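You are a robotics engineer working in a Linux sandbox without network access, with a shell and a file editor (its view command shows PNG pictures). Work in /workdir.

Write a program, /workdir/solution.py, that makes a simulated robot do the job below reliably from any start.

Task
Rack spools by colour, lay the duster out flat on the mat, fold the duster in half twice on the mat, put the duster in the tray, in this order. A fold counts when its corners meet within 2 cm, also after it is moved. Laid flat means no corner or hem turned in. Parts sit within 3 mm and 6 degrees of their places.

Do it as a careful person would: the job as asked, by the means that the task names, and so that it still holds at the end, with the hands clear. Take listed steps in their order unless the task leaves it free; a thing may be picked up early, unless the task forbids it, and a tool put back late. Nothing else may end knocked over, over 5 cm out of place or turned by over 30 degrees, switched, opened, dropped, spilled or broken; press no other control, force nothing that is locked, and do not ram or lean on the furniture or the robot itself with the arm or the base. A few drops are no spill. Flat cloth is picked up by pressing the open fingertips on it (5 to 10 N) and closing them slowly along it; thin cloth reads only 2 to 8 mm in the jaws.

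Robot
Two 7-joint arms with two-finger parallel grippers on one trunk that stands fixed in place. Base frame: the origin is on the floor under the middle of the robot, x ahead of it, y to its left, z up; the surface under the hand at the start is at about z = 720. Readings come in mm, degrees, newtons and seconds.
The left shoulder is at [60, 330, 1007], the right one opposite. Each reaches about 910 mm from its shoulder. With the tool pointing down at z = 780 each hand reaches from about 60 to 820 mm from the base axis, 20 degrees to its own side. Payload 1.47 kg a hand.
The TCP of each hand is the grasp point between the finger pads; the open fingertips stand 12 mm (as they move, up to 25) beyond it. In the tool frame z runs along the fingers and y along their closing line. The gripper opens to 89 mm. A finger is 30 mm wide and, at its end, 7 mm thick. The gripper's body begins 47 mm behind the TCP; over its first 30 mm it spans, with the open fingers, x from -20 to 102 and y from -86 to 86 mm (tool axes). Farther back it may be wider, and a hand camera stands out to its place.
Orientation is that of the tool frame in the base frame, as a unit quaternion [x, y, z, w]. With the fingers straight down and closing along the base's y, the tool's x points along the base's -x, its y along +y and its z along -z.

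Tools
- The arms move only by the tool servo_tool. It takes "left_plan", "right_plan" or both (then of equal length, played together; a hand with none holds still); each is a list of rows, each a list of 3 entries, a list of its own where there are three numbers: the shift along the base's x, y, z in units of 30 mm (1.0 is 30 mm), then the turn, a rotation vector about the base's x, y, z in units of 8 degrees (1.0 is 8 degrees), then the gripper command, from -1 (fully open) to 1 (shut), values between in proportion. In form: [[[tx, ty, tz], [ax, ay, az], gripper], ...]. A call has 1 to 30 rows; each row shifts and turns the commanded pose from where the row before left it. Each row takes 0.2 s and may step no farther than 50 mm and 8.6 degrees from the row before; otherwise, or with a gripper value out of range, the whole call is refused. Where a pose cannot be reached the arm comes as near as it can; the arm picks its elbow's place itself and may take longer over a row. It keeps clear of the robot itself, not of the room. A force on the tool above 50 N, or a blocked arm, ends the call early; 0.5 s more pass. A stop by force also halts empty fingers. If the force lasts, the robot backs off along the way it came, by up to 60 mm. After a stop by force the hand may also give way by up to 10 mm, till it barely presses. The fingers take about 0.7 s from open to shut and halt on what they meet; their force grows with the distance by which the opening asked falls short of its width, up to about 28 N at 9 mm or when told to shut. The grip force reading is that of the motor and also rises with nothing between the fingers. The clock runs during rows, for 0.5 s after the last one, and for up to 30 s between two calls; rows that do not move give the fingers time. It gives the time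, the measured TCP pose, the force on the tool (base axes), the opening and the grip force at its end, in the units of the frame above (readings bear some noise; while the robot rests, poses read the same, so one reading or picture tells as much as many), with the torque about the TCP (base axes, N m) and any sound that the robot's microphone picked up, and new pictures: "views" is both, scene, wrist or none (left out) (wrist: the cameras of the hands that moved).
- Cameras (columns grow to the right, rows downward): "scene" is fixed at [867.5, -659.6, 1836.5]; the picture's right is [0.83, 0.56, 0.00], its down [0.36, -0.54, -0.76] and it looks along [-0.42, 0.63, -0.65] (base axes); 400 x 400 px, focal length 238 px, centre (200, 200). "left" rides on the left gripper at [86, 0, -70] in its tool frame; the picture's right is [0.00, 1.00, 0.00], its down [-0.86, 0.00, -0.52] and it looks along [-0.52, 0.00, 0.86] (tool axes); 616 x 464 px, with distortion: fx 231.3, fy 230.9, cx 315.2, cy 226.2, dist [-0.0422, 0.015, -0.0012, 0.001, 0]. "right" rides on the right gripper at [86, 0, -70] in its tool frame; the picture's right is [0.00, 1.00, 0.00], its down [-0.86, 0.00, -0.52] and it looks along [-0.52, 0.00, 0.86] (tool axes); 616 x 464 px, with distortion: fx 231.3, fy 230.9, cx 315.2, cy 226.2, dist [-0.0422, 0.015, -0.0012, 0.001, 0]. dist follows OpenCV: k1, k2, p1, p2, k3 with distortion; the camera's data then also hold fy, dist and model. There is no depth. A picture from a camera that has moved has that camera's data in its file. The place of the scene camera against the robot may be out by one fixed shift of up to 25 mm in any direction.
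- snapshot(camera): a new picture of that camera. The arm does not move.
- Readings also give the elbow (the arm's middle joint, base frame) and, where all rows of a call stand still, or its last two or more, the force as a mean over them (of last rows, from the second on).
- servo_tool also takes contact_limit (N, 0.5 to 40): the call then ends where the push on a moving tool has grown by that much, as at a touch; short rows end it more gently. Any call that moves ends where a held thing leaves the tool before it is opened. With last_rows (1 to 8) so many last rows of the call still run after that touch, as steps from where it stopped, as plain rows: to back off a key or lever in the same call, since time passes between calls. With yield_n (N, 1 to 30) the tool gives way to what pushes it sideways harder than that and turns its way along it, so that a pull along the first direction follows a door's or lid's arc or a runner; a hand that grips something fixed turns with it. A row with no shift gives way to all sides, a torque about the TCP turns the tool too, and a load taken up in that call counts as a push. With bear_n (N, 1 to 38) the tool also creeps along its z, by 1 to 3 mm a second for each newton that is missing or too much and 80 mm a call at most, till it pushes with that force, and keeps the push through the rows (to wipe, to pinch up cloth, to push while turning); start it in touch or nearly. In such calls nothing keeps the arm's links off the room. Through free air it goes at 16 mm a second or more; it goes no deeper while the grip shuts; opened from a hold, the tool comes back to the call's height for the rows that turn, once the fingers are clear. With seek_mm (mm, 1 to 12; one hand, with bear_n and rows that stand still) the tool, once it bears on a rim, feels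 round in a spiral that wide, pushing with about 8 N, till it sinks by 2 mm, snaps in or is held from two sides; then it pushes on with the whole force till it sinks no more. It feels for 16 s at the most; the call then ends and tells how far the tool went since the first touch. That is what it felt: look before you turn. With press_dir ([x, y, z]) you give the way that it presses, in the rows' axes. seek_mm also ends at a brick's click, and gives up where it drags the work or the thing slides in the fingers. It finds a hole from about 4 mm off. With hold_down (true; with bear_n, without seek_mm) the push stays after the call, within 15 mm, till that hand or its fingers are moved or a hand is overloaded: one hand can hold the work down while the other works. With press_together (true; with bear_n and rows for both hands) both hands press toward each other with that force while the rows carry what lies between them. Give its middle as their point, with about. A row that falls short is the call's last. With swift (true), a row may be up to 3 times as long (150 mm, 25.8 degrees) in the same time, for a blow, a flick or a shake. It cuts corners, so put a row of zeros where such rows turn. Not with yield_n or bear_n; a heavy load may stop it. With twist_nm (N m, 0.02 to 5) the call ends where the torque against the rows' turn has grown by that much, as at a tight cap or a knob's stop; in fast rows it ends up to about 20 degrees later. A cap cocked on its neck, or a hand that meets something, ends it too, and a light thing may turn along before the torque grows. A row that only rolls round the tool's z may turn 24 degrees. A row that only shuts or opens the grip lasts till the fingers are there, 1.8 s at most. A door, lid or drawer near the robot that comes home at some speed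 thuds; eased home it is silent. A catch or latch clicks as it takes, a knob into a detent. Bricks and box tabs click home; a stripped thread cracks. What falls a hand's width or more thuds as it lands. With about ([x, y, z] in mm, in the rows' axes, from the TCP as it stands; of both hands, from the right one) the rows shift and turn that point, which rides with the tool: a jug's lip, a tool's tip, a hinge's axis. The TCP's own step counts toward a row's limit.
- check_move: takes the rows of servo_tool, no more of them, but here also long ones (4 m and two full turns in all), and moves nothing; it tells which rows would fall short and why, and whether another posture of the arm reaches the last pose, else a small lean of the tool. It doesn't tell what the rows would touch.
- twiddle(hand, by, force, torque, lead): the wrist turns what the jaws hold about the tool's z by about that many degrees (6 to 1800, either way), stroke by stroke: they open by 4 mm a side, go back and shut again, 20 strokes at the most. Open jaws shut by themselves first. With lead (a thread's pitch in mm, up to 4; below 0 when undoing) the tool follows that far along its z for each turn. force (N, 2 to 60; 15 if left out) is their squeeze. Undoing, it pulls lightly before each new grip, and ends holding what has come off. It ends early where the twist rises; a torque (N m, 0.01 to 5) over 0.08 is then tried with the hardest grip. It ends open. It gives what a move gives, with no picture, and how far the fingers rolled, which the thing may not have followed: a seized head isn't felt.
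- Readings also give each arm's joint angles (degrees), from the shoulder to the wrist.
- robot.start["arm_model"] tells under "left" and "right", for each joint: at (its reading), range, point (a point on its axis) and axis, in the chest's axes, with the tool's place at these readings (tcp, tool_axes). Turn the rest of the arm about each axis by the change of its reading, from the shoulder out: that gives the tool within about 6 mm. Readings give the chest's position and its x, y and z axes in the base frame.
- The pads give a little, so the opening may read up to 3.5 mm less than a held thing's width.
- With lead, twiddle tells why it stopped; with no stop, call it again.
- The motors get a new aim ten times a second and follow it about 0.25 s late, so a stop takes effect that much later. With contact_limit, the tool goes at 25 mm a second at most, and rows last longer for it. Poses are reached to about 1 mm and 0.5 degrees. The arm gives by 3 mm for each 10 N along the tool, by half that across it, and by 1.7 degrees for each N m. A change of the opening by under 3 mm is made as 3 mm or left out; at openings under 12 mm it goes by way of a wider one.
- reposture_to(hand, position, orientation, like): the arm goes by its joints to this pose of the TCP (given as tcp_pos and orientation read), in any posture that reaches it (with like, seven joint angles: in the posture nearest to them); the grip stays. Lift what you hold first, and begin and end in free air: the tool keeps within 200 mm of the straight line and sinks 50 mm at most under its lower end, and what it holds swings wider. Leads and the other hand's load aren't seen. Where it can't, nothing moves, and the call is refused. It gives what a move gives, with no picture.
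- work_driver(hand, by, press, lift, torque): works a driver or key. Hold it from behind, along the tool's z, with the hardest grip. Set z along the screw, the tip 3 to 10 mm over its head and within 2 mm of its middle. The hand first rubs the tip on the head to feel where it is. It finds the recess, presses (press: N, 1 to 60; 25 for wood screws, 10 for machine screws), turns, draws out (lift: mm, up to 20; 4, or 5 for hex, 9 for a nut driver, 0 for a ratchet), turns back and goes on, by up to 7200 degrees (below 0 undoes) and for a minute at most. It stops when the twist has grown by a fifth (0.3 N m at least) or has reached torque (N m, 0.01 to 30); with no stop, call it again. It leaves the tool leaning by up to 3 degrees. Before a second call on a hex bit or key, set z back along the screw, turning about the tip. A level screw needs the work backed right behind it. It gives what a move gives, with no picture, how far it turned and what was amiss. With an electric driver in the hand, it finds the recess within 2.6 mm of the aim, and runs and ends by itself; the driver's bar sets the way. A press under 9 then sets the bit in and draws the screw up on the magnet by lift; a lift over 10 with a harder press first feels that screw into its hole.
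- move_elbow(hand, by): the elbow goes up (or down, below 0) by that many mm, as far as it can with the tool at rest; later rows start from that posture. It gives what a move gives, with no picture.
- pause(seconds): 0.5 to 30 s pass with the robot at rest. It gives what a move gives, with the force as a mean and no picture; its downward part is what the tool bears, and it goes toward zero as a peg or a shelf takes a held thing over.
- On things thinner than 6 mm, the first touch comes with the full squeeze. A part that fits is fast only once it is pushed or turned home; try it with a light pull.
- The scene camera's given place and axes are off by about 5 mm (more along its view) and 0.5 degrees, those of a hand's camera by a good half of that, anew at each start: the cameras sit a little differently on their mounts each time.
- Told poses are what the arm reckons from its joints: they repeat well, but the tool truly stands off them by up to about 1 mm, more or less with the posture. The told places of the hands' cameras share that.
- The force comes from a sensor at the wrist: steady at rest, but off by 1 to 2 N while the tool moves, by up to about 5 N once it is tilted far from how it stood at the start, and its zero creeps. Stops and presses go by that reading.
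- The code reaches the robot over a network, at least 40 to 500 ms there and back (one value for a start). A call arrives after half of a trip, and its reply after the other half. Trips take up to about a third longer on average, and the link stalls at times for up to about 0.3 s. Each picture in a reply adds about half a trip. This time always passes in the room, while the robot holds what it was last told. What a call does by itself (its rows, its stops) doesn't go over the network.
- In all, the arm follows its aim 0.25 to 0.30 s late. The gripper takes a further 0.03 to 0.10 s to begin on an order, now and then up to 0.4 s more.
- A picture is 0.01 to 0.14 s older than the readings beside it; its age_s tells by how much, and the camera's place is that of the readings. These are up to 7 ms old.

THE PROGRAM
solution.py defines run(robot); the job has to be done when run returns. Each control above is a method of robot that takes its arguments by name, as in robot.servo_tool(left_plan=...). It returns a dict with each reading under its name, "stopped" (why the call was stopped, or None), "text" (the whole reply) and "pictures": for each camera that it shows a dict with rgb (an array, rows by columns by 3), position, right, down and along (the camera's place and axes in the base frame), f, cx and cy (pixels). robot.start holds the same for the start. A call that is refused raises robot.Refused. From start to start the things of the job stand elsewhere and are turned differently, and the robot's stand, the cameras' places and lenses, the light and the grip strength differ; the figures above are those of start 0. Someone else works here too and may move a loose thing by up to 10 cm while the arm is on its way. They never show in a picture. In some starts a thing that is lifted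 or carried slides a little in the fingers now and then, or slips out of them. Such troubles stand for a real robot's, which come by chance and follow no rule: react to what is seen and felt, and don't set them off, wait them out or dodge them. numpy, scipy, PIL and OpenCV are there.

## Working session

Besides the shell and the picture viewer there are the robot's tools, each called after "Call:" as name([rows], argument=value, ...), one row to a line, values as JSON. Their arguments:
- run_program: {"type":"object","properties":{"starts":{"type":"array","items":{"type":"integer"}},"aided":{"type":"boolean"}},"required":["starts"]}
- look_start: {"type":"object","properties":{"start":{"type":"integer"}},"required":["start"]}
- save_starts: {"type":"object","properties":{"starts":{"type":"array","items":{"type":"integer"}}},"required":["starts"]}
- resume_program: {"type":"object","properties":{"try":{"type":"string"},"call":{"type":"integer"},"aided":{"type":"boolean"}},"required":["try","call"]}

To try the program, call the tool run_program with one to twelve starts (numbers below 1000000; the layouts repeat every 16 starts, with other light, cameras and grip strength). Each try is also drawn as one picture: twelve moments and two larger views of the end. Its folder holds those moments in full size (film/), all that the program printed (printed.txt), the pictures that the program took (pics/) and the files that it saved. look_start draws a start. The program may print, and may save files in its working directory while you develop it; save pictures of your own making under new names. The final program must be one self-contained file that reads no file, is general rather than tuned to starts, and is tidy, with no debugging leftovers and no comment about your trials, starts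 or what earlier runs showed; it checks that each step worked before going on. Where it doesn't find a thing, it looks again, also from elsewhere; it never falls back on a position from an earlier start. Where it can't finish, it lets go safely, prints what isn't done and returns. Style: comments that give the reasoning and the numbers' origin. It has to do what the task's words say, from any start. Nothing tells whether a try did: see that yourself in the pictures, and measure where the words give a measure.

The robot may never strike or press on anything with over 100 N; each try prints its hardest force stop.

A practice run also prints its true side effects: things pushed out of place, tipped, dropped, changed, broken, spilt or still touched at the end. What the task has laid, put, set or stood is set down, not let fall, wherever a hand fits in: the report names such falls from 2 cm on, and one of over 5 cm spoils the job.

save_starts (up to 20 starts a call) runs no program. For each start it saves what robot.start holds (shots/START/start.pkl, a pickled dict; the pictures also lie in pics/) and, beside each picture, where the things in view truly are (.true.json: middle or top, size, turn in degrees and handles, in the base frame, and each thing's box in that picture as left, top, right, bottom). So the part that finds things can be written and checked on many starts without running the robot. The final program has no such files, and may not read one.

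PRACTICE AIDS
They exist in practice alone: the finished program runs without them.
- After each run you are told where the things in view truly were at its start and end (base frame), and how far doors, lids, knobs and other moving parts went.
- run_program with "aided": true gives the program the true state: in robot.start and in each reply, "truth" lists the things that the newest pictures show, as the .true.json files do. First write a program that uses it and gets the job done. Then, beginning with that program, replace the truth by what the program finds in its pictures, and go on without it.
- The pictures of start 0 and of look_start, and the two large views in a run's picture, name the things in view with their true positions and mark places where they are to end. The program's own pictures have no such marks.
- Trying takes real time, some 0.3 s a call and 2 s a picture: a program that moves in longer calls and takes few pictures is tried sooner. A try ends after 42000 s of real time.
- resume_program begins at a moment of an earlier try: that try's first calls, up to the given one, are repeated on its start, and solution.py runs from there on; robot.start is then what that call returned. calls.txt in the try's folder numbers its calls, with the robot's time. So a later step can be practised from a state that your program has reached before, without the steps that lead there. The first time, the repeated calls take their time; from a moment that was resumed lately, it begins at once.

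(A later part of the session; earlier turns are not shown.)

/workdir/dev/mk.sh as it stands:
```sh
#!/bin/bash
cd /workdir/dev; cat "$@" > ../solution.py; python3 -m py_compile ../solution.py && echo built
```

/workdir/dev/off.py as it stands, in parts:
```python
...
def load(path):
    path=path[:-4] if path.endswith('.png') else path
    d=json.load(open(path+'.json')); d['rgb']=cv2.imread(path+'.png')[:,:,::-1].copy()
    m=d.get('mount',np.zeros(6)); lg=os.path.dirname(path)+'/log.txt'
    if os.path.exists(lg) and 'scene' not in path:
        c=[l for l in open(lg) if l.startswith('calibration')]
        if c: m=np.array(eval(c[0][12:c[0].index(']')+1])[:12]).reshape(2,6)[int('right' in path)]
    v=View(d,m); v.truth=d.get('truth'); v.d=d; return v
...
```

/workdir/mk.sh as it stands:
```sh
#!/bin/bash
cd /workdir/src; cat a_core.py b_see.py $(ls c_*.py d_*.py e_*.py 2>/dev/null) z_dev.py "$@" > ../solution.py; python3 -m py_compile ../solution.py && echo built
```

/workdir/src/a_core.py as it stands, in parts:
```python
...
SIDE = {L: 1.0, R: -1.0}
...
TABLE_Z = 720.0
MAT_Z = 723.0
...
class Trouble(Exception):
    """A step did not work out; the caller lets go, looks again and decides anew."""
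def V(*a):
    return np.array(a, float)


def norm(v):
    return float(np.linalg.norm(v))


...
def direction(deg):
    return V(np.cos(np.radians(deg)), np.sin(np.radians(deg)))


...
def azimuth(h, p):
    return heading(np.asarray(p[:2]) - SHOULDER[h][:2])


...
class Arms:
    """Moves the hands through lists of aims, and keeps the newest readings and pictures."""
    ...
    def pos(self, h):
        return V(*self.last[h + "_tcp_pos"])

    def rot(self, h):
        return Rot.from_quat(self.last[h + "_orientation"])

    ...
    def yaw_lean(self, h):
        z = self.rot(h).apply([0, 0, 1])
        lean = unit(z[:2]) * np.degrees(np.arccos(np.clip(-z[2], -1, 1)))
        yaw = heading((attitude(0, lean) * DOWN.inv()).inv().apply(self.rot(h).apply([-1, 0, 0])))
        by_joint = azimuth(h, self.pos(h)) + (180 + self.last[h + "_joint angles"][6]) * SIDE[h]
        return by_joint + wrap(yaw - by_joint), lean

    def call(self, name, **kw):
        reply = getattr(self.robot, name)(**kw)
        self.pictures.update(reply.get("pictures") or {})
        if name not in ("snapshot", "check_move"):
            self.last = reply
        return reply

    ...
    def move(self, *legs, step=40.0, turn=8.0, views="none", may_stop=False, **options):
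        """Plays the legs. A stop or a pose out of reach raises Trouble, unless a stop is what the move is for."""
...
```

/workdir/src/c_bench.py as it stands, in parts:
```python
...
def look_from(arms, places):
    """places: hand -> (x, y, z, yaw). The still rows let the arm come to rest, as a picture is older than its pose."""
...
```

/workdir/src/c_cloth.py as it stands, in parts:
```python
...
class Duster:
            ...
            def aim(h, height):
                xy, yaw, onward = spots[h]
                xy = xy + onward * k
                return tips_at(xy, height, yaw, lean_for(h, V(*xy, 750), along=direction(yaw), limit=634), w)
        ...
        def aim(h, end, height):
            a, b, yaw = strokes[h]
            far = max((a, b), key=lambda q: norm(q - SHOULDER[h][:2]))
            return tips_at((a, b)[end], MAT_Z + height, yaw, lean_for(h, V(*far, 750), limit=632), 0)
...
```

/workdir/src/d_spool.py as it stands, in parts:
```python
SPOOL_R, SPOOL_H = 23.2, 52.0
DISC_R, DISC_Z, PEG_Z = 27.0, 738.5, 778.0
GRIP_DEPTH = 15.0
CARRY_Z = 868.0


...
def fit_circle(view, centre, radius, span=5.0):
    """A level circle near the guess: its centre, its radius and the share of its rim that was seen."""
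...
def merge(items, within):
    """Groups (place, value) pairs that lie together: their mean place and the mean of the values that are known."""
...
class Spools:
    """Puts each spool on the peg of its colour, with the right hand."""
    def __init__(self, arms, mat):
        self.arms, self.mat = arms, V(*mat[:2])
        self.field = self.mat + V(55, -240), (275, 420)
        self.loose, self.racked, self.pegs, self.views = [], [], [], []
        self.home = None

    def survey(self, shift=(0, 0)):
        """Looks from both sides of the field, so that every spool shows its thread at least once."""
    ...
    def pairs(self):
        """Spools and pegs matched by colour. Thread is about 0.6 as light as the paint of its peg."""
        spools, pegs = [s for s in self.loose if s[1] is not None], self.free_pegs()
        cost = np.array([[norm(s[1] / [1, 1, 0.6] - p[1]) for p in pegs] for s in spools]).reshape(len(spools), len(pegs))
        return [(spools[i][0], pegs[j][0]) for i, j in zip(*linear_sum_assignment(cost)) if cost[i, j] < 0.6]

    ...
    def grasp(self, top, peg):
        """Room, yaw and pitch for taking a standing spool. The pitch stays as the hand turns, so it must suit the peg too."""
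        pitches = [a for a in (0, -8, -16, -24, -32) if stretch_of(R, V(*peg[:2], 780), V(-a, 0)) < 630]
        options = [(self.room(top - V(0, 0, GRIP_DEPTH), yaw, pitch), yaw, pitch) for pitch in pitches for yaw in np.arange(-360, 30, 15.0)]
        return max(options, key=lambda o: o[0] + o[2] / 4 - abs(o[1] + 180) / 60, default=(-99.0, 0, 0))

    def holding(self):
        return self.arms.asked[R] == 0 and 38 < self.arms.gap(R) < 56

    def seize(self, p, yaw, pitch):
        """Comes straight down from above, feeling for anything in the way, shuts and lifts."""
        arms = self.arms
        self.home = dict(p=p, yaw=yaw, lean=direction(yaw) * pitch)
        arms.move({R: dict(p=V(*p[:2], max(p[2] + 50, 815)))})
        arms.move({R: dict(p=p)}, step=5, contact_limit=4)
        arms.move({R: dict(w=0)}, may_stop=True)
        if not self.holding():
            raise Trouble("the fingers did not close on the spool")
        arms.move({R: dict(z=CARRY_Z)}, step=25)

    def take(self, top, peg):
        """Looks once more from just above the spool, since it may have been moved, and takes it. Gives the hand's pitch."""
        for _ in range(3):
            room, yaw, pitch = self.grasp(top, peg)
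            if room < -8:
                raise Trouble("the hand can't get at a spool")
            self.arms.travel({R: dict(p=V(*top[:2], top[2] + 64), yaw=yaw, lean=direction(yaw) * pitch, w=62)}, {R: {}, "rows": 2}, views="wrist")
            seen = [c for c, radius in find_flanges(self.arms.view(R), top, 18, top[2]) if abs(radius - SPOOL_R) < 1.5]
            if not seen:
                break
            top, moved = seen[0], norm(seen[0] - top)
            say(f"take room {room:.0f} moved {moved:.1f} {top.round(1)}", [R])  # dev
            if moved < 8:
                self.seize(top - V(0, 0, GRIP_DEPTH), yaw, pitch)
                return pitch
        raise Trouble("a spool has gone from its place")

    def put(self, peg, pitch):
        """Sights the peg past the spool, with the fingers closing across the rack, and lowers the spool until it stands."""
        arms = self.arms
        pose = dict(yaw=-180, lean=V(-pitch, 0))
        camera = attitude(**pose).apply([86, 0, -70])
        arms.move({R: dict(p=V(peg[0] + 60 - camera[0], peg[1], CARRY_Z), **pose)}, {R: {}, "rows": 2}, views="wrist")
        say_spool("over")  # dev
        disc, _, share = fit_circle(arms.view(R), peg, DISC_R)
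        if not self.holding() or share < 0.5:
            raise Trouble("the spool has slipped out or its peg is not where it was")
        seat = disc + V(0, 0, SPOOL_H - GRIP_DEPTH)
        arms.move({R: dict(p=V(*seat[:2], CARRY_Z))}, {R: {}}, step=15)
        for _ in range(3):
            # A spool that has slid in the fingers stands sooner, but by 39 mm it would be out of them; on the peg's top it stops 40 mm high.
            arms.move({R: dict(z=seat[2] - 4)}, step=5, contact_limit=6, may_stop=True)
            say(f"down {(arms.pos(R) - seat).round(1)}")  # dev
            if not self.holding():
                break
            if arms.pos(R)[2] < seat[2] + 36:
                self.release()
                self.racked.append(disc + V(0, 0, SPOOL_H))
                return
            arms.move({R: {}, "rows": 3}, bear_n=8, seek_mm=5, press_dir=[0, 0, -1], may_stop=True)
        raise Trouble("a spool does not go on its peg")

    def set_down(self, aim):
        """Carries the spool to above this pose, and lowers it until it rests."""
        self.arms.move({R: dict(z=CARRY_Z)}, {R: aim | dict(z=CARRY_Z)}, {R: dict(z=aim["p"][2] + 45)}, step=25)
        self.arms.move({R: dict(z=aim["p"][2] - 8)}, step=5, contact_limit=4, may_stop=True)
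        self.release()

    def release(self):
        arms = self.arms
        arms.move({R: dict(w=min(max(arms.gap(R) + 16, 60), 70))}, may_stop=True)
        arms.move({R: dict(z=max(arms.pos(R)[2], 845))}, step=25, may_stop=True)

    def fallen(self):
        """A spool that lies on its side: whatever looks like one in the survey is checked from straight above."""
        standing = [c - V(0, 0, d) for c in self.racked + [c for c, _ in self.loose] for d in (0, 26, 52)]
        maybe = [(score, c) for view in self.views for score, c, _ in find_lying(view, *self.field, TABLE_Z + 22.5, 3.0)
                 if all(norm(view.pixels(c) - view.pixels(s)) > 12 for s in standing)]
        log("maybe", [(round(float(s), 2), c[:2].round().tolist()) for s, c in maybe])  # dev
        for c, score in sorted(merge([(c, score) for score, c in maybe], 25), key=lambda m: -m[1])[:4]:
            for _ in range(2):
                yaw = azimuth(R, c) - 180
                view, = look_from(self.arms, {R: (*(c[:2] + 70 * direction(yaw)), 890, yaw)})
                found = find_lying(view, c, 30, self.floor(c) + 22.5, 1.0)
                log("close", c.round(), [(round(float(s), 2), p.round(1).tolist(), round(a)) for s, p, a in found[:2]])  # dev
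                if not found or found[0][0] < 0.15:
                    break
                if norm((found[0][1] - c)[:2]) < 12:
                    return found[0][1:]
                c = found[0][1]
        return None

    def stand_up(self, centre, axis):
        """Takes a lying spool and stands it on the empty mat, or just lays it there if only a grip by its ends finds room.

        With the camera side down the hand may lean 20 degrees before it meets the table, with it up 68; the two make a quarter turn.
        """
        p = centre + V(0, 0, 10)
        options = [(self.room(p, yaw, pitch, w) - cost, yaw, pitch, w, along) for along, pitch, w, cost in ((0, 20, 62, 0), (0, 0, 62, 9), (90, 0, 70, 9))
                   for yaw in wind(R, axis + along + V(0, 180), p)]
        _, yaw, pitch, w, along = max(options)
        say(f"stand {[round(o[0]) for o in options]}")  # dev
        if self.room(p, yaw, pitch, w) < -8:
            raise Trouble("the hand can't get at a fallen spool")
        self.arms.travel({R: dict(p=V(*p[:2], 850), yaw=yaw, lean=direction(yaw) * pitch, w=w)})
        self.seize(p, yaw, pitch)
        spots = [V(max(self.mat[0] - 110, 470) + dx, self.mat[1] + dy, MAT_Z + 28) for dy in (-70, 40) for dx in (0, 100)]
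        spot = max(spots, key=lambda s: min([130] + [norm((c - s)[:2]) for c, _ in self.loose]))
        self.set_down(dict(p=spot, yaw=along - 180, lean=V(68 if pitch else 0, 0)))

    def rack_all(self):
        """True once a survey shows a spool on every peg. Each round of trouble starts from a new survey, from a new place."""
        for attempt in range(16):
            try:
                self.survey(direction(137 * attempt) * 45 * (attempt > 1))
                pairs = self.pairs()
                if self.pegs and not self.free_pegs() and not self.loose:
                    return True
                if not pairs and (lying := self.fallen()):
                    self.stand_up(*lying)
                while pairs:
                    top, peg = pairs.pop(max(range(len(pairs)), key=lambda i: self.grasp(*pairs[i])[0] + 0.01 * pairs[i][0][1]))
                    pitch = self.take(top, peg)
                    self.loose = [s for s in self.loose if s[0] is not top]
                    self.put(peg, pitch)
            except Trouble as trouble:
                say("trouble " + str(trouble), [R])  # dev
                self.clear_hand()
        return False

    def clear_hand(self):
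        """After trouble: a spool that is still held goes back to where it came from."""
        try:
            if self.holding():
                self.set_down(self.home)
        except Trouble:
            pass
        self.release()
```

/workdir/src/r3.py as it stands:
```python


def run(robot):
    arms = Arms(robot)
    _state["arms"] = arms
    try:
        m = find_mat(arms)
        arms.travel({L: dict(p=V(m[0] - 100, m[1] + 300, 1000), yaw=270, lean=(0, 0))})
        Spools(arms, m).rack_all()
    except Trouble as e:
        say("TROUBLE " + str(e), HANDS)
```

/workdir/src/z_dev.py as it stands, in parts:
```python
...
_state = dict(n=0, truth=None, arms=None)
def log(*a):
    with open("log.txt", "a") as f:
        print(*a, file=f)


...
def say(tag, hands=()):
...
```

```bash
cd /workdir; python3 - <<'E'
import pickle,glob
s=pickle.load(open(sorted(glob.glob('shots/*/start.pkl'))[0],'rb'))
for h in ('left','right'):
    m=s['arm_model'][h]
    js=m['joints'] if isinstance(m,dict) and 'joints' in m else m
    print(h); 
    if isinstance(js,dict): print(js)
    else:
        for j in js: print('  ',j)
    if isinstance(m,dict): print({k:v for k,v in m.items() if k!='joints'})
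for f in sorted(glob.glob('shots/*/start.pkl'))[:16]:
    s=pickle.load(open(f,'rb')); print(f[6:9],s['left_joint angles'],s['right_joint angles'])
E
cat > src/r4.py <<'E'


def run(robot):
    arms = Arms(robot)
    _state["arms"] = arms
    log(arms.last["right_joint angles"], arms.last["right_elbow"], arms.pos(R))
    rows = arms.rows([{R: dict(p=V(400, -5, 868), yaw=-180, lean=(0, 0))}], 40, 8)
    log(robot.check_move(right_plan=rows[R])["text"])
    for by in (60, 60, -60):
        try:
            r = arms.call("move_elbow", hand=R, by=by)
            log(by, arms.last["right_joint angles"], arms.last["right_elbow"])
        except robot.Refused as e:
            log("refused", e)
E
./mk.sh r4.py
```

```text
left
{'at': [39.98, -11.15, -13.03, 120.45, -2.67, 70.45, -151.93], 'range': [[-175.0, 175.0], [-116.0, 118.0], [-175.0, 175.0], [-3.0, 181.0], [-175.0, 175.0], [-95.0, 178.0], [-175.0, 175.0]], 'point': [[60.0, 330.0, 0.0], [60.0, 330.0, 0.0], [16.6, 366.4, 287.5], [62.6, 343.2, 297.4], [372.0, 182.3, 255.6], [372.0, 182.3, 255.6], [439.0, 146.6, 158.6]], 'axis': [[0.0, 0.0, -1.0], [0.6425, 0.7663, 0.0], [0.1482, -0.1242, -0.9811], [0.4563, 0.8887, -0.0436], [-0.8315, 0.4434, 0.3348], [0.4706, 0.8823, 0.0003], [0.0, -0.0003, 1.0]], 'slides': [False, False, False, False, False, False, False], 'tcp': [439.0, 146.7, 8.8], 'tool_axes': [[-1.0, 0.0, 0.0], [0.0, 1.0, 0.0003], [0.0, 0.0003, -1.0]]}
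{'at': [39.98, -11.15, -13.03, 120.45, -2.67, 70.45, -151.93], 'range': [[-175.0, 175.0], [-116.0, 118.0], [-175.0, 175.0], [-3.0, 181.0], [-175.0, 175.0], [-95.0, 178.0], [-175.0, 175.0]], 'point': [[60.0, 330.0, 0.0], [60.0, 330.0, 0.0], [16.6, 366.4, 287.5], [62.6, 343.2, 297.4], [372.0, 182.3, 255.6], [372.0, 182.3, 255.6], [439.0, 146.6, 158.6]], 'axis': [[0.0, 0.0, -1.0], [0.6425, 0.7663, 0.0], [0.1482, -0.1242, -0.9811], [0.4563, 0.8887, -0.0436], [-0.8315, 0.4434, 0.3348], [0.4706, 0.8823, 0.0003], [0.0, -0.0003, 1.0]], 'slides': [False, False, False, False, False, False, False], 'tcp': [439.0, 146.7, 8.8], 'tool_axes': [[-1.0, 0.0, 0.0], [0.0, 1.0, 0.0003], [0.0, 0.0003, -1.0]]}
right
{'at': [84.78, -24.81, -50.24, 116.92, -19.16, 80.0, -139.26], 'range': [[-175.0, 175.0], [-116.0, 118.0], [-175.0, 175.0], [-3.0, 181.0], [-175.0, 175.0], [-95.0, 178.0], [-175.0, 175.0]], 'point': [[60.0, -330.0, 0.0], [60.0, -330.0, 0.0], [48.8, -452.5, 265.9], [91.8, -425.8, 280.0], [373.7, -216.8, 293.4], [373.7, -216.8, 293.4], [431.5, -167.2, 196.5]], 'axis': [[0.0, 0.0, 1.0], [-0.9958, 0.0911, 0.0], [-0.0382, -0.4179, 0.9077], [-0.5734, 0.7531, 0.3226], [0.747, 0.6423, -0.1717], [-0.6521, 0.7582, -0.0008], [0.0021, 0.0007, -1.0]], 'slides': [False, False, False, False, False, False, False], 'tcp': [431.8, -167.1, 46.7], 'tool_axes': [[-1.0, 0.0007, -0.0021], [0.0007, 1.0, 0.0007], [0.0021, 0.0007, -1.0]]}
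{'at': [84.78, -24.81, -50.24, 116.92, -19.16, 80.0, -139.26], 'range': [[-175.0, 175.0], [-116.0, 118.0], [-175.0, 175.0], [-3.0, 181.0], [-175.0, 175.0], [-95.0, 178.0], [-175.0, 175.0]], 'point': [[60.0, -330.0, 0.0], [60.0, -330.0, 0.0], [48.8, -452.5, 265.9], [91.8, -425.8, 280.0], [373.7, -216.8, 293.4], [373.7, -216.8, 293.4], [431.5, -167.2, 196.5]], 'axis': [[0.0, 0.0, 1.0], [-0.9958, 0.0911, 0.0], [-0.0382, -0.4179, 0.9077], [-0.5734, 0.7531, 0.3226], [0.747, 0.6423, -0.1717], [-0.6521, 0.7582, -0.0008], [0.0021, 0.0007, -1.0]], 'slides': [False, False, False, False, False, False, False], 'tcp': [431.8, -167.1, 46.7], 'tool_axes': [[-1.0, 0.0007, -0.0021], [0.0007, 1.0, 0.0007], [0.0021, 0.0007, -1.0]]}
0/s [40.0, -11.1, -13.0, 120.4, -2.7, 70.4, -151.9] [84.8, -24.8, -50.2, 116.9, -19.2, 80.0, -139.3]
1/s [4.7, 12.6, 17.0, 101.5, -4.0, 66.5, -157.2] [77.1, -32.4, -62.6, 126.7, -30.0, 72.1, -151.3]
10/ [28.9, 2.6, 6.0, 110.4, -0.3, 67.1, -144.9] [-73.3, -16.7, 54.2, 122.2, 14.5, 68.4, 154.2]
11/ [40.2, -10.8, -12.9, 118.6, -2.6, 72.0, -151.6] [-52.8, -15.5, 8.2, 119.5, 2.2, 75.9, 134.6]
12/ [-28.0, 27.1, 51.6, 92.8, -22.2, 71.0, -152.1] [77.9, -36.8, -44.3, 121.4, -24.8, 87.1, -138.7]
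13/ [38.5, -17.0, -15.1, 127.2, -4.7, 69.3, -154.3] [81.6, -27.5, -50.5, 125.9, -21.8, 73.6, -139.1]
14/ [42.3, -14.7, -4.5, 116.8, -1.1, 77.9, -141.8] [102.7, -27.9, -87.8, 113.6, -29.8, 70.2, -153.9]
15/ [39.9, -13.0, -1.4, 114.5, -0.3, 78.5, -141.5] [89.1, -45.5, -54.4, 121.4, -35.4, 89.4, -134.9]
2/s [29.1, -0.8, 4.1, 105.4, 0.0, 75.3, -146.8] [-50.1, -15.2, -2.6, 116.5, -0.6, 78.7, 127.6]
3/s [-28.6, 23.9, 48.9, 94.6, -18.9, 70.2, -155.7] [-20.5, -14.6, -25.2, 130.3, -6.9, 63.1, 138.1]
4/s [39.5, -13.7, -13.9, 122.4, -3.5, 71.0, -152.9] [81.7, -30.6, -48.3, 121.6, -22.7, 80.6, -138.4]
5/s [38.9, -17.6, -15.1, 123.5, -4.7, 73.5, -154.2] [20.2, -1.1, 4.9, 119.2, 0.1, 61.9, -154.9]
6/s [-72.0, -20.4, 46.6, 126.9, 15.8, 68.3, 146.7] [8.0, 9.0, 23.2, 90.7, -3.6, 81.1, -148.6]
7/s [38.7, -15.8, -14.7, 127.2, -4.4, 68.2, -154.0] [82.7, -23.1, -49.8, 119.7, -17.9, 76.3, -140.5]
8/s [106.8, -34.9, -77.8, 119.3, -35.9, 72.8, -136.5] [17.6, -2.3, 2.8, 119.4, 0.1, 62.9, -159.7]
9/s [39.9, -10.7, -12.9, 122.0, -2.5, 68.4, -151.9] [-21.4, -14.3, -25.0, 130.7, -6.7, 62.5, 137.4]
built
```

Call:
resume_program(try="052_start6", call=73, aided=true)

```text
start 6: the program ran to its end; ended at 160 s after 5 calls; force stops 0; side effects: spool yellow on the floor; spool black is still touched; picture: runs/053_start6/film.png
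truly, at the start (base frame, mm): spool middle [538.0, -297.0, 746.0], turned 76.0 degrees; spool middle [386.0, -131.0, 746.0], turned 117.0 degrees; spool middle [701.0, -138.0, 746.0], turned -4.0 degrees; spool middle [538.0, -93.0, 746.0], turned -4.0 degrees; spool middle [434.0, -238.0, 746.0], turned 172.0 degrees; spool middle [615.0, -104.0, 746.0], turned -5.0 degrees; duster middle [411.0, 517.0, 736.0], its own corners [[448.0, 635.0, 721.0], [405.0, 545.0, 721.0], [372.0, 500.0, 722.0], [468.0, 520.0, 721.0]], 27% lying open; mat top [550.0, 225.0, 723.0], turned -90.0 degrees; duster tray top [680.0, 550.0, 724.0], turned -90.0 degrees; spool rack middle [555.0, -5.0, 749.0], turned -90.0 degrees; tray middle [680.0, 550.0, 731.0], turned -90.0 degrees
truly, at the end (base frame, mm):
```

```bash
cd /workdir; cut -c1-400 runs/053*/log.txt
```

```text
[175.2, -73.7, -99.8, 59.6, -77.6, 85.2, 53.9] [346.9, -302.1, 1081.0] [689.2  -9.  868.6]
every row is in reach
   ! 2 right hand out of reach, approached as far as the arm can: row 1
60 [175.2, -73.7, -99.8, 59.6, -77.6, 85.2, 53.9] [346.9, -302.1, 1081.0]
   ! 3 right hand out of reach, approached as far as the arm can: row 1
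60 [175.2, -73.7, -99.8, 59.6, -77.6, 85.2, 53.9] [346.9, -302.1, 1081.0]
   ! 4 right hand out of reach, approached as far as the arm can: row 1
-60 [175.2, -83.6, -82.5, 59.3, -95.0, 94.9, 54.4] [354.0, -302.0, 1046.0]
```

```bash
cd /workdir; python3 - <<'E'
s=open('src/a_core.py').read()
s+='''
    def tidy(self, h):
        """In high, free air: brings an elbow that has drifted aside back up, as it would run the first joint into its stop at far reach."""
        joints = self.last[h + "_joint angles"]
        if abs(joints[2]) > 60:
            like = [-SIDE[h] * azimuth(h, self.pos(h)), 10, 0, 100, 0, 75, joints[6]]
            try:
                self.call("reposture_to", hand=h, position=self.pos(h).tolist(), orientation=self.rot(h).as_quat().tolist(), like=like)
            except self.robot.Refused:
                pass
            log("   tidy", h, joints, self.last[h + "_joint angles"])  # dev
'''
open('src/a_core.py','w').write(s)
s=open('src/c_bench.py').read()
s=s.replace('''views="wrist")
    return [arms.view(h) for h in places]''','''views="wrist")
    for h in places:
        if places[h][2] > 990:
            arms.tidy(h)
    return [arms.view(h) for h in places]''')
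open('src/c_bench.py','w').write(s)

s=open('src/d_spool.py').read()
s=s.replace("CARRY_Z = 868.0\n","")
s=s.replace('''        arms.move({R: dict(z=CARRY_Z)}, step=25)

    def take''','''        self.loose = [s for s in self.loose if norm((s[0] - p)[:2]) > 20]

    def carry(self, stops, yaw, lean):
        """Carries a spool 10 mm over the table, so that it stays standing if it slips, and higher only over things in the way."""
        path = [self.arms.pos(R)[:2]]
        for stop in stops:
            path += list(np.linspace(path[-1], stop[:2], 2 + int(norm(stop[:2] - path[-1]) / 20))[1:])
        # (top, how near the spool or the fingers come to touch it, room to leave); more room over pegs in case the spool slides.
        things = [(c, 66, 10) for c in self.racked + [c for c, _ in self.loose]]
        things += [(c, 62, 10) for c, _ in self.pegs] + [(V(*c[:2], PEG_Z), 40, 20) for c, _ in self.pegs]
        foot = [max([MAT_Z + 8] + [c[2] + room for c, near, room in things if norm(c[:2] - xy) < near]) for xy in path]
        legs = [{R: dict(p=V(*xy, max(foot[max(i - 1, 0):i + 2]) + SPOOL_H - GRIP_DEPTH))} for i, xy in enumerate(path)]
        self.arms.move(legs[0], {R: dict(yaw=yaw, lean=lean)}, *legs[1:], {R: {}}, step=40, turn=16, swift=True)
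        if not self.holding():
            raise Trouble("a spool slipped out")

    def take''')
s=s.replace("shuts and lifts.","and shuts.")
a=s.index("    def put(self"); b=s.index("        for _ in range(3):\n            # A spool that has slid")
s=s[:a]+'''    def sight(self, peg):
        """The peg's place from 200 mm above it."""
        view, = look_from(self.arms, {R: (peg[0] - 70, peg[1], 870, -180)})
        disc, _, share = fit_circle(view, peg, DISC_R)
        say(f"disc {(disc - peg).round(1)} share {share:.2f}")  # dev
        if share < 0.5:
            raise Trouble("a peg is not where it was")
        return disc

    def put(self, disc, pitch):
        """Comes to the peg from beside the rack, with the fingers closing across it, and lowers the spool until it stands."""
        arms = self.arms
        self.carry([disc + V(0, 72 * np.sign(arms.pos(R)[1] - disc[1]), 0), disc], -180, V(-pitch, 0))
        seat = disc + V(0, 0, SPOOL_H - GRIP_DEPTH)
'''+s[b:]
s=s.replace('''arms.move({R: dict(z=seat[2] - 4)}, step=5, contact_limit=6, may_stop=True)
            say(f"down {(arms.pos(R) - seat).round(1)}")  # dev
            if not self.holding():
                break''','''reply = arms.move({R: dict(z=seat[2] - 5)}, step=5, contact_limit=6, may_stop=True)
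            say(f"down {(arms.pos(R) - seat).round(1)}")  # dev
            if not self.holding() or not reply["stopped"]:
                break''')
a=s.index("    def set_down"); b=s.index("    def release")
s=s[:a]+'''    def set_down(self, aim):
        """Carries the spool to this pose, and lowers it until it rests."""
        self.carry([aim["p"]], aim["yaw"], self.arms.yaw_lean(R)[1] if "turn" in aim else aim["lean"])
        self.arms.move({R: dict(lean=aim["lean"])})
        self.arms.move({R: dict(z=aim["p"][2] - 8)}, step=5, contact_limit=4, may_stop=True)
        self.release()

'''.replace('''self.carry([aim["p"]], aim["yaw"], self.arms.yaw_lean(R)[1] if "turn" in aim else aim["lean"])
        self.arms.move({R: dict(lean=aim["lean"])})''','''self.carry([p], yaw, direction(yaw) * pitch)
        if tip_to is not None:
            self.arms.move({R: dict(z=self.arms.pos(R)[2] + 6)}, {R: dict(lean=direction(yaw) * tip_to)}, {R: {}})''').replace("def set_down(self, aim):","def set_down(self, p, yaw, pitch, tip_to=None):").replace('aim["p"][2] - 8','p[2] - 8')+s[b:]
s=s.replace("self.home = dict(p=p, yaw=yaw, lean=direction(yaw) * pitch)","self.home = p, yaw, pitch").replace("self.set_down(self.home)","self.set_down(*self.home)")
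a=s.index("        spots = [V(max(self.mat[0] - 110"); b=s.index("    def rack_all")
s=s[:a]+'''        # Places on the spool's own side of the rack; the one with the most room for the spool and the wrist behind it is taken.
        side = np.sign(p[1] - self.pegs[0][0][1])
        spots = [V(x, self.pegs[0][0][1] + side * dy, TABLE_Z + 28) for x in (500, 600) for dy in (150, 250)]
        others = [c for c in self.maybe + [c for c, _ in self.loose] if norm((c - p)[:2]) > 30]
        spot = max(spots, key=lambda s: min([120] + [norm(c[:2] - s[:2] + V(back, 0)) for c in others for back in (0, 80, 160)]))
        self.set_down(spot, along - 180, pitch, -68 if pitch else None)

'''+s[b:]
s=s.replace('''        for c, score in sorted(merge([(c, score) for score, c in maybe], 25), key=lambda m: -m[1])[:4]:
''','''        self.maybe = [c for c, score in sorted(merge([(c, score) for score, c in maybe], 25), key=lambda m: -m[1])[:5]]
        for c in self.maybe:
''')
s=s.replace("self.loose, self.racked, self.pegs, self.views = [], [], [], []","self.loose, self.racked, self.pegs, self.views, self.maybe = [], [], [], [], []")
s=s.replace('''                    top, peg = pairs.pop(max(range(len(pairs)), key=lambda i: self.grasp(*pairs[i])[0] + 0.01 * pairs[i][0][1]))
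                    pitch = self.take(top, peg)
                    self.loose = [s for s in self.loose if s[0] is not top]
                    self.put(peg, pitch)''','''                    top, peg = pairs.pop(max(range(len(pairs)), key=lambda i: self.ease(*pairs[i])))
                    disc = self.sight(peg)
                    self.put(disc, self.take(top, disc))''')
s=s.replace('''    def holding(self):''','''    def ease(self, top, peg):
        """Spools with room for the fingers and a free way to their peg go first, and among them those near the rack."""
        way = np.linspace(top[:2], peg[:2] - V(0, 72), 12)
        blocking = sum(np.linalg.norm(way - c[:2], axis=1).min() < 66 for c, _ in self.loose if c is not top)
        return min(self.grasp(top, peg)[0], 6) - 3 * blocking - 0.005 * abs(top[1] - peg[1])

    def holding(self):''')
s=s.replace("stands it on the empty mat, or just lays it there","stands it on a free place, or just lays it there")
open('src/d_spool.py','w').write(s)
E
cat > src/r4.py <<'E'


def run(robot):
    arms = Arms(robot)
    _state["arms"] = arms
    arms.mount[R] = V(-3.27, 3.16, 5.19, 0.11, -0.13, 0.05)
    S = Spools(arms, V(549, 225))
    say(str(S.rack_all()))
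E
./mk.sh r4.py
```

```text
built
```

Call:
resume_program(try="052_start6", call=55, aided=true)

```text
start 6: the program ran to its end; ended at 619 s after 180 calls; force stops 0; side effects: spool yellow on the floor; picture: runs/054_start6/film.png
truly, at the start (base frame, mm): spool middle [538.0, -297.0, 746.0], turned 76.0 degrees; spool middle [386.0, -131.0, 746.0], turned 117.0 degrees; spool middle [701.0, -138.0, 746.0], turned -4.0 degrees; spool middle [538.0, -93.0, 746.0], turned -4.0 degrees; spool middle [434.0, -238.0, 746.0], turned 172.0 degrees; spool middle [615.0, -104.0, 746.0], turned -5.0 degrees; duster middle [411.0, 517.0, 736.0], its own corners [[448.0, 635.0, 721.0], [405.0, 545.0, 721.0], [372.0, 500.0, 722.0], [468.0, 520.0, 721.0]], 27% lying open; mat top [550.0, 225.0, 723.0], turned -90.0 degrees; duster tray top [680.0, 550.0, 724.0], turned -90.0 degrees; spool rack middle [555.0, -5.0, 749.0], turned -90.0 degrees; tray middle [680.0, 550.0, 731.0], turned -90.0 degrees
truly, at the end (base frame, mm): spool middle [398.0, -5.0, 764.0], turned 43.0 degrees; spool middle [522.0, -5.0, 764.0], turned -36.0 degrees; spool middle [584.0, -5.0, 764.0], turned -159.0 degrees; spool middle [646.0, -5.0, 764.0], turned -56.0 degrees; spool middle [708.0, -5.0, 764.0], turned -90.0 degrees; duster middle [411.0, 517.0, 736.0], its own corners [[448.0, 635.0, 721.0], [405.0, 545.0, 721.0], [372.0, 500.0, 722.0], [468.0, 520.0, 721.0]], 27% lying open; mat top [550.0, 225.0, 723.0], turned -90.0 degrees; duster tray top [680.0, 550.0, 724.0], turned -90.0 degrees; tray middle [680.0, 550.0, 731.0], turned -90.0 degrees; spool rack middle [553.0, -5.0, 749.0], turned -90.0 degrees
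```

```bash
cd /workdir; cat runs/054*/log.txt | grep -v "^\[.*\(shut\|take\|over\)\|^calib\|changed by as much" | cut -c1-150 | cut -d'|' -f1 | head -70
```

```text
   tidy right [146.6, -32.8, -93.1, 91.8, -33.0, 87.1, -35.0] [15.7, 8.1, 17.8, 93.8, -2.6, 78.6, -56.2]
[4 t=129] survey loose 4 racked 0 pegs 6 marks 6
[5 t=132] disc [-0.  1.  0.] share 1.00
[11 t=147] down [-0.3 -0.5 -0.9]
[11 t=147] trouble a spool does not go on its peg 
[19 t=162] survey loose 4 racked 0 pegs 6 marks 6
[20 t=166] disc [-0.1  1.7  0. ] share 1.00
[26 t=180] down [-0.1  0.6 -1.4]
[29 t=185] disc [-0.4  1.2  0. ] share 1.00
[35 t=199] down [ 0.4 -0.   0.5]
[38 t=203] disc [-0.2  0.7  0. ] share 1.00
[44 t=218] down [-0.3  0.  -0.6]
[47 t=223] disc [0.  1.7 0. ] share 1.00
[53 t=239] down [0.1 0.1 0.2]
[57 t=247] survey loose 0 racked 4 pegs 6 marks 6
maybe [(0.44, [589.0, -243.0]), (0.22, [404.0, -6.0]), (0.13, [462.0, -6.0]), (0.09, [559.0, -37.0]), (0.44, [584.0, -249.0]), (0.29, [330.0, -172.0])
close [ 587. -246.  742.] [(0.5, [586.4, -246.9, 742.5], -29)]
[58 t=251] stand [15, 15, 6, 6, 6, 6]
   tidy right [82.1, 30.7, -67.6, 81.1, 28.0, 86.4, -73.5] [33.3, 16.7, 0.2, 82.0, -0.3, 81.2, -55.7]
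[70 t=280] survey loose 1 racked 4 pegs 6 marks 6
[71 t=283] disc [ 0.3 -1.2  0. ] share 1.00
[77 t=297] down [-0.1 -0.6 51. ]
   ! 78 the right tool went since the first touch: [0.0, 5.9, -0.8]
[79 t=315] down [ 1.6  4.9 49.5]
   ! 80 the right tool went since the first touch: [-9.5, -4.7, -5.4]
[81 t=334] down [-6.7  0.5 42.5]
   ! 82 the right tool went since the first touch: [-8.8, 1.9, -6.7] stopped in row 3 (right hand): it sank and bears again, or is held from two sides
[82 t=347] trouble a spool does not go on its peg 
[90 t=363] survey loose 1 racked 4 pegs 6 marks 6
[91 t=366] disc [-0.5 -0.3  0. ] share 1.00
[97 t=382] down [-0.2 -0.2 -0.8]
[101 t=391] survey loose 0 racked 5 pegs 6 marks 7
maybe [(0.11, [689.0, -36.0]), (0.1, [464.0, -4.0]), (0.1, [329.0, 10.0]), (0.1, [404.0, 63.0]), (0.09, [692.0, 63.0]), (0.09, [555.0, -38.0]), (0.08,
close [ 330. -155.  742.] []
close [ 330. -114.  742.] []
close [545.  56. 742.] []
close [612.  55. 742.] []
close [686.  59. 742.] []
[108 t=410] survey loose 0 racked 5 pegs 6 marks 6
maybe [(0.13, [557.0, -46.0]), (0.1, [396.0, 70.0]), (0.27, [329.0, -124.0]), (0.23, [687.0, 46.0]), (0.22, [548.0, 48.0]), (0.22, [617.0, 48.0]), (0.
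close [ 329. -124.  742.] []
close [687.  46. 742.] [(0.11, [674.2, 20.5, 745.5], 0), (0.09, [708.5, 68.3, 745.5], 84)]
close [548.  48. 742.] []
close [617.  48. 742.] [(0.1, [608.0, 21.0, 745.5], 0)]
close [690. 322. 742.] []
   tidy right [77.1, 25.2, -77.6, 91.5, 25.0, 83.4, 87.5] [23.1, 8.6, -8.8, 92.9, 1.6, 78.4, 104.0]
[116 t=434] survey loose 0 racked 5 pegs 6 marks 6
maybe [(0.12, [460.0, -6.0]), (0.09, [558.0, -37.0]), (0.23, [686.0, 56.0]), (0.17, [551.0, 57.0]), (0.16, [617.0, 56.0]), (0.16, [689.0, 314.0]), (0.
close [686.  56. 742.] [(0.1, [708.6, 70.4, 745.5], 86)]
close [551.  57. 742.] []
close [617.  56. 742.] []
close [689. 314. 742.] []
close [414. 318. 742.] []
[123 t=454] survey loose 0 racked 5 pegs 6 marks 6
maybe [(0.1, [622.0, -42.0]), (0.09, [553.0, -39.0]), (0.09, [402.0, 67.0]), (0.09, [461.0, -2.0]), (0.08, [690.0, -42.0]), (0.33, [334.0, -134.0]), (
close [ 334. -134.  742.] []
close [680.  51. 742.] [(0.11, [681.5, 23.0, 745.5], -4), (0.09, [706.4, 69.0, 745.5], 83)]
close [612.  51. 742.] []
close [333. -96. 742.] []
close [545.  51. 742.] []
[130 t=475] survey loose 0 racked 5 pegs 6 marks 6
maybe [(0.1, [394.0, 68.0]), (0.09, [561.0, -44.0]), (0.09, [687.0, 67.0]), (0.23, [688.0, 50.0]), (0.2, [620.0, 50.0]), (0.19, [552.0, 51.0]), (0.16,
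close [620.  50. 742.] []
close [552.  51. 742.] []
close [687.  58. 742.] [(0.08, [708.4, 71.3, 745.5], 85)]
close [ 329. -142.  742.] []
close [688. 318. 742.] []
[137 t=496] survey loose 0 racked 5 pegs 6 marks 6
maybe [(0.12, [461.0, -6.0]), (0.09, [555.0, -35.0]), (0.32, [331.0, -169.0]), (0.2, [683.0, 56.0]), (0.18, [614.0, 57.0]), (0.18, [332.0, -134.0]), (
close [ 331. -169.  742.] []
```

```bash
cd /workdir; python3 - <<'E'
s=open('src/d_spool.py').read()
a=s.index("        for _ in range(3):\n            # A spool that has slid"); b=s.index("    def set_down")
s=s[:a]+'''        for second in (False, True):
            if second:
                arms.move({R: {}, "rows": 3}, bear_n=8, seek_mm=5, press_dir=[0, 0, -1], may_stop=True)
            arms.move({R: dict(z=seat[2] - 8)}, step=5, contact_limit=6, may_stop=True)
            high = arms.pos(R)[2] - seat[2]
            say(f"down {(arms.pos(R) - seat).round(1)}")  # dev
            if not self.holding() or high < -5:
                break
            # On the peg's top it stops 40 mm high. One that has slid in the fingers stands sooner too, but by 39 mm it would be out.
            if high < 36:
                self.release()
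                self.racked.append(disc + V(0, 0, SPOOL_H))
                return
        raise Trouble("a spool does not go on its peg")

'''+s[b:]
s=s.replace('''        for attempt in range(16):
            try:
                self.survey(direction(137 * attempt) * 45 * (attempt > 1))''','''        fruitless = 0
        for attempt in range(16):
            try:
                self.survey(direction(137 * attempt) * 45 * (attempt > 1))''')
s=s.replace('''                    self.stand_up(*lying)
''','''                    self.stand_up(*lying)
                elif not pairs and (fruitless := fruitless + 1) > 3:
                    break
''')
open('src/d_spool.py','w').write(s)
E
./mk.sh r3.py
```

```text
built
```

Call:
run_program(starts=[3,6,10,12,14,15], aided=true)

```text
start 3: the program ran to its end; ended at 160 s after 70 calls; force stops 0; side effects: none; picture: runs/055_start3/film.png
truly, at the start (base frame, mm): spool middle [563.0, -403.0, 746.0], turned -93.0 degrees; spool middle [347.0, -368.0, 746.0], turned 15.0 degrees; spool middle [748.0, -323.0, 746.0], turned -6.0 degrees; spool middle [472.0, -347.0, 746.0], turned -165.0 degrees; spool middle [420.0, -489.0, 746.0], turned -128.0 degrees; spool middle [665.0, -339.0, 746.0], turned 116.0 degrees; duster middle [406.0, 361.0, 737.0], its own corners [[440.0, 469.0, 721.0], [406.0, 383.0, 720.0], [395.0, 326.0, 755.0], [460.0, 416.0, 721.0]], 24% lying open; mat top [500.0, -25.0, 723.0], turned -90.0 degrees; duster tray top [630.0, 300.0, 724.0], turned -90.0 degrees; tray middle [630.0, 300.0, 731.0], turned -90.0 degrees; blue shorts middle [504.0, -798.0, 740.0], its own corners (two of the hem, then the upper outer ends) [[566.0, -874.0, 751.0], [466.0, -805.0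, 721.0], [569.0, -786.0, 722.0], [542.0, -893.0, 730.0]], the middle of its top edge [614.0, -854.0, 723.0], 25% lying open
truly, at the end (base frame, mm): spool middle [350.0, -253.0, 764.0], turned -98.0 degrees; spool middle [411.0, -254.0, 764.0], turned 15.0 degrees; spool middle [473.0, -253.0, 764.0], turned 39.0 degrees; spool middle [535.0, -253.0, 764.0], turned -165.0 degrees; spool middle [597.0, -254.0, 764.0], turned -128.0 degrees; spool middle [660.0, -254.0, 764.0], turned 161.0 degrees; duster middle [406.0, 361.0, 737.0], its own corners [[440.0, 469.0, 721.0], [406.0, 383.0, 720.0], [395.0, 326.0, 755.0], [460.0, 416.0, 721.0]], 24% lying open; mat top [500.0, -25.0, 723.0], turned -90.0 degrees; duster tray top [630.0, 300.0, 724.0], turned -90.0 degrees; tray middle [630.0, 300.0, 731.0], turned -90.0 degrees; spool rack middle [504.0, -254.0, 749.0], turned -90.0 degrees

start 6: the program ran to its end; ended at 230 s after 93 calls; force stops 0; side effects: none; picture: runs/055_start6/film.png
truly, at the start (base frame, mm): spool middle [538.0, -297.0, 746.0], turned 76.0 degrees; spool middle [386.0, -131.0, 746.0], turned 117.0 degrees; spool middle [701.0, -138.0, 746.0], turned -4.0 degrees; spool middle [538.0, -93.0, 746.0], turned -4.0 degrees; spool middle [434.0, -238.0, 746.0], turned 172.0 degrees; spool middle [615.0, -104.0, 746.0], turned -5.0 degrees; duster middle [411.0, 517.0, 736.0], its own corners [[448.0, 635.0, 721.0], [405.0, 545.0, 721.0], [372.0, 500.0, 722.0], [468.0, 520.0, 721.0]], 27% lying open; mat top [550.0, 225.0, 723.0], turned -90.0 degrees; duster tray top [680.0, 550.0, 724.0], turned -90.0 degrees; spool rack middle [555.0, -5.0, 749.0], turned -90.0 degrees; tray middle [680.0, 550.0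, 731.0], turned -90.0 degrees
truly, at the end (base frame, mm): spool middle [400.0, -4.0, 764.0], turned -165.0 degrees; spool middle [462.0, -1.0, 764.0], turned 119.0 degrees; spool middle [523.0, 2.0, 764.0], turned -5.0 degrees; spool middle [586.0, 6.0, 764.0], turned -1.0 degrees; spool middle [648.0, 8.0, 764.0], turned 171.0 degrees; spool middle [704.0, -15.0, 764.0], turned -10.0 degrees; duster middle [411.0, 517.0, 736.0], its own corners [[448.0, 635.0, 721.0], [405.0, 545.0, 721.0], [372.0, 500.0, 722.0], [468.0, 520.0, 721.0]], 27% lying open; mat top [550.0, 225.0, 723.0], turned -90.0 degrees; duster tray top [680.0, 550.0, 724.0], turned -90.0 degrees; spool rack middle [555.0, 4.0, 749.0], turned -87.0 degrees; tray middle [680.0, 550.0, 731.0], turned -90.0 degrees

start 10: the program ran to its end; ended at 152 s after 63 calls; force stops 0; side effects: none; picture: runs/055_start10/film.png
truly, at the start (base frame, mm): spool middle [609.0, -655.0, 746.0], turned 136.0 degrees; spool middle [555.0, -522.0, 746.0], turned 24.0 degrees; spool middle [749.0, -522.0, 746.0], turned -54.0 degrees; spool middle [621.0, -441.0, 746.0], turned -47.0 degrees; spool middle [431.0, -492.0, 746.0], turned 68.0 degrees; spool middle [746.0, -436.0, 746.0], turned -6.0 degrees; duster middle [477.0, 170.0, 737.0], its own corners [[490.0, 282.0, 721.0], [451.0, 180.0, 721.0], [462.0, 145.0, 766.0], [538.0, 214.0, 721.0]], 27% lying open; mat top [600.0, -125.0, 723.0], turned -90.0 degrees; duster tray top [730.0, 200.0, 724.0], turned -90.0 degrees; spool rack middle [605.0, -355.0, 749.0], turned -90.0 degrees; tray middle [730.0, 200.0, 731.0], turned -90.0 degrees
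truly, at the end (base frame, mm): spool middle [449.0, -353.0, 764.0], turned 134.0 degrees; spool middle [511.0, -353.0, 764.0], turned 24.0 degrees; spool middle [573.0, -352.0, 764.0], turned -54.0 degrees; spool middle [635.0, -352.0, 764.0], turned -75.0 degrees; spool middle [697.0, -351.0, 764.0], turned 68.0 degrees; spool middle [759.0, -351.0, 764.0], turned -50.0 degrees; duster middle [477.0, 170.0, 737.0], its own corners [[490.0, 282.0, 721.0], [451.0, 180.0, 721.0], [462.0, 145.0, 766.0], [538.0, 214.0, 721.0]], 27% lying open; mat top [600.0, -125.0, 723.0], turned -90.0 degrees; duster tray top [730.0, 200.0, 724.0], turned -90.0 degrees; spool rack middle [604.0, -352.0, 749.0], turned -90.0 degrees; tray middle [730.0, 200.0, 731.0], turned -90.0 degrees

start 12: the program ran to its end; ended at 272 s after 109 calls; force stops 0; side effects: none; picture: runs/055_start12/film.png
truly, at the start (base frame, mm): spool middle [524.0, -502.0, 746.0], turned 170.0 degrees; spool middle [422.0, -362.0, 746.0], turned 12.0 degrees; spool middle [653.0, -490.0, 746.0], turned 109.0 degrees; spool middle [504.0, -366.0, 746.0], turned -61.0 degrees; spool middle [428.0, -486.0, 746.0], turned 125.0 degrees; spool middle [584.0, -378.0, 746.0], turned 11.0 degrees; duster middle [454.0, 280.0, 735.0], its own corners [[513.0, 380.0, 721.0], [459.0, 303.0, 721.0], [409.0, 265.0, 746.0], [532.0, 311.0, 721.0]], 30% lying open; mat top [600.0, -25.0, 723.0], turned -90.0 degrees; duster tray top [730.0, 300.0, 724.0], turned -90.0 degrees; tray middle [730.0, 300.0, 731.0], turned -90.0 degrees; spool rack middle [605.0, -255.0, 749.0], turned -90.0 degrees
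truly, at the end (base frame, mm): spool middle [441.0, -253.0, 764.0], turned 164.0 degrees; spool middle [503.0, -252.0, 764.0], turned 69.0 degrees; spool middle [565.0, -252.0, 764.0], turned 101.0 degrees; spool middle [627.0, -251.0, 764.0], turned -64.0 degrees; spool middle [689.0, -251.0, 764.0], turned 123.0 degrees; spool middle [752.0, -250.0, 764.0], turned -48.0 degrees; duster middle [454.0, 280.0, 735.0], its own corners [[513.0, 380.0, 721.0], [459.0, 303.0, 721.0], [409.0, 265.0, 746.0], [532.0, 311.0, 721.0]], 30% lying open; mat top [600.0, -25.0, 723.0], turned -90.0 degrees; duster tray top [730.0, 300.0, 724.0], turned -90.0 degrees; spool rack middle [596.0, -252.0, 749.0], turned -90.0 degrees; tray middle [730.0, 300.0, 731.0], turned -90.0 degrees

start 14: the program ran to its end; ended at 147 s after 64 calls; force stops 0; side effects: none; picture: runs/055_start14/film.png
truly, at the start (base frame, mm): spool middle [627.0, -548.0, 746.0], turned 79.0 degrees; spool middle [446.0, -415.0, 746.0], turned 162.0 degrees; spool middle [702.0, -487.0, 746.0], turned 165.0 degrees; spool middle [541.0, -431.0, 746.0], turned -19.0 degrees; spool middle [522.0, -529.0, 746.0], turned -68.0 degrees; spool middle [669.0, -396.0, 746.0], turned 56.0 degrees; duster middle [467.0, 296.0, 738.0], its own corners [[511.0, 394.0, 721.0], [449.0, 295.0, 721.0], [495.0, 272.0, 721.0], [494.0, 350.0, 722.0]], 27% lying open; mat top [600.0, -75.0, 723.0], turned -90.0 degrees; duster tray top [730.0, 250.0, 724.0], turned -90.0 degrees; spool rack middle [605.0, -305.0, 749.0], turned -90.0 degrees
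truly, at the end (base frame, mm): spool middle [448.0, -301.0, 764.0], turned 79.0 degrees; spool middle [510.0, -301.0, 764.0], turned 162.0 degrees; spool middle [572.0, -301.0, 764.0], turned 164.0 degrees; spool middle [634.0, -301.0, 764.0], turned -20.0 degrees; spool middle [696.0, -301.0, 764.0], turned -70.0 degrees; spool middle [758.0, -301.0, 764.0], turned 56.0 degrees; duster middle [467.0, 296.0, 738.0], its own corners [[511.0, 394.0, 721.0], [449.0, 295.0, 721.0], [495.0, 272.0, 721.0], [494.0, 350.0, 722.0]], 27% lying open; mat top [600.0, -75.0, 723.0], turned -90.0 degrees; duster tray top [730.0, 250.0, 724.0], turned -90.0 degrees; spool rack middle [603.0, -301.0, 749.0], turned -90.0 degrees; tray middle [730.0, 250.0, 731.0], turned -90.0 degrees

start 15: the program ran to its end; ended at 156 s after 64 calls; force stops 0; side effects: none; picture: runs/055_start15/film.png
truly, at the start (base frame, mm): spool middle [458.0, -488.0, 746.0], turned 79.0 degrees; spool middle [419.0, -404.0, 746.0], turned 165.0 degrees; spool middle [568.0, -450.0, 746.0], turned -171.0 degrees; spool middle [492.0, -329.0, 746.0], turned 93.0 degrees; spool middle [341.0, -398.0, 746.0], turned 22.0 degrees; spool middle [645.0, -333.0, 746.0], turned 13.0 degrees; duster middle [389.0, 299.0, 732.0], its own corners [[390.0, 417.0, 721.0], [367.0, 319.0, 721.0], [354.0, 245.0, 726.0], [460.0, 329.0, 721.0]], 36% lying open; mat top [500.0, -25.0, 723.0], turned -90.0 degrees; duster tray top [630.0, 300.0, 724.0], turned -90.0 degrees; spool rack middle [505.0, -255.0, 749.0], turned -90.0 degrees
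truly, at the end (base frame, mm): spool middle [347.0, -255.0, 764.0], turned 79.0 degrees; spool middle [409.0, -255.0, 764.0], turned 165.0 degrees; spool middle [471.0, -255.0, 764.0], turned -170.0 degrees; spool middle [534.0, -255.0, 764.0], turned 168.0 degrees; spool middle [595.0, -255.0, 764.0], turned 23.0 degrees; spool middle [657.0, -255.0, 764.0], turned -31.0 degrees; duster middle [389.0, 299.0, 732.0], its own corners [[390.0, 417.0, 721.0], [367.0, 319.0, 721.0], [354.0, 245.0, 726.0], [460.0, 329.0, 721.0]], 36% lying open; mat top [500.0, -25.0, 723.0], turned -90.0 degrees; duster tray top [630.0, 300.0, 724.0], turned -90.0 degrees; spool rack middle [503.0, -255.0, 749.0], turned -90.0 degrees; tray middle [630.0, 300.0, 731.0], turned -90.0 degrees
```

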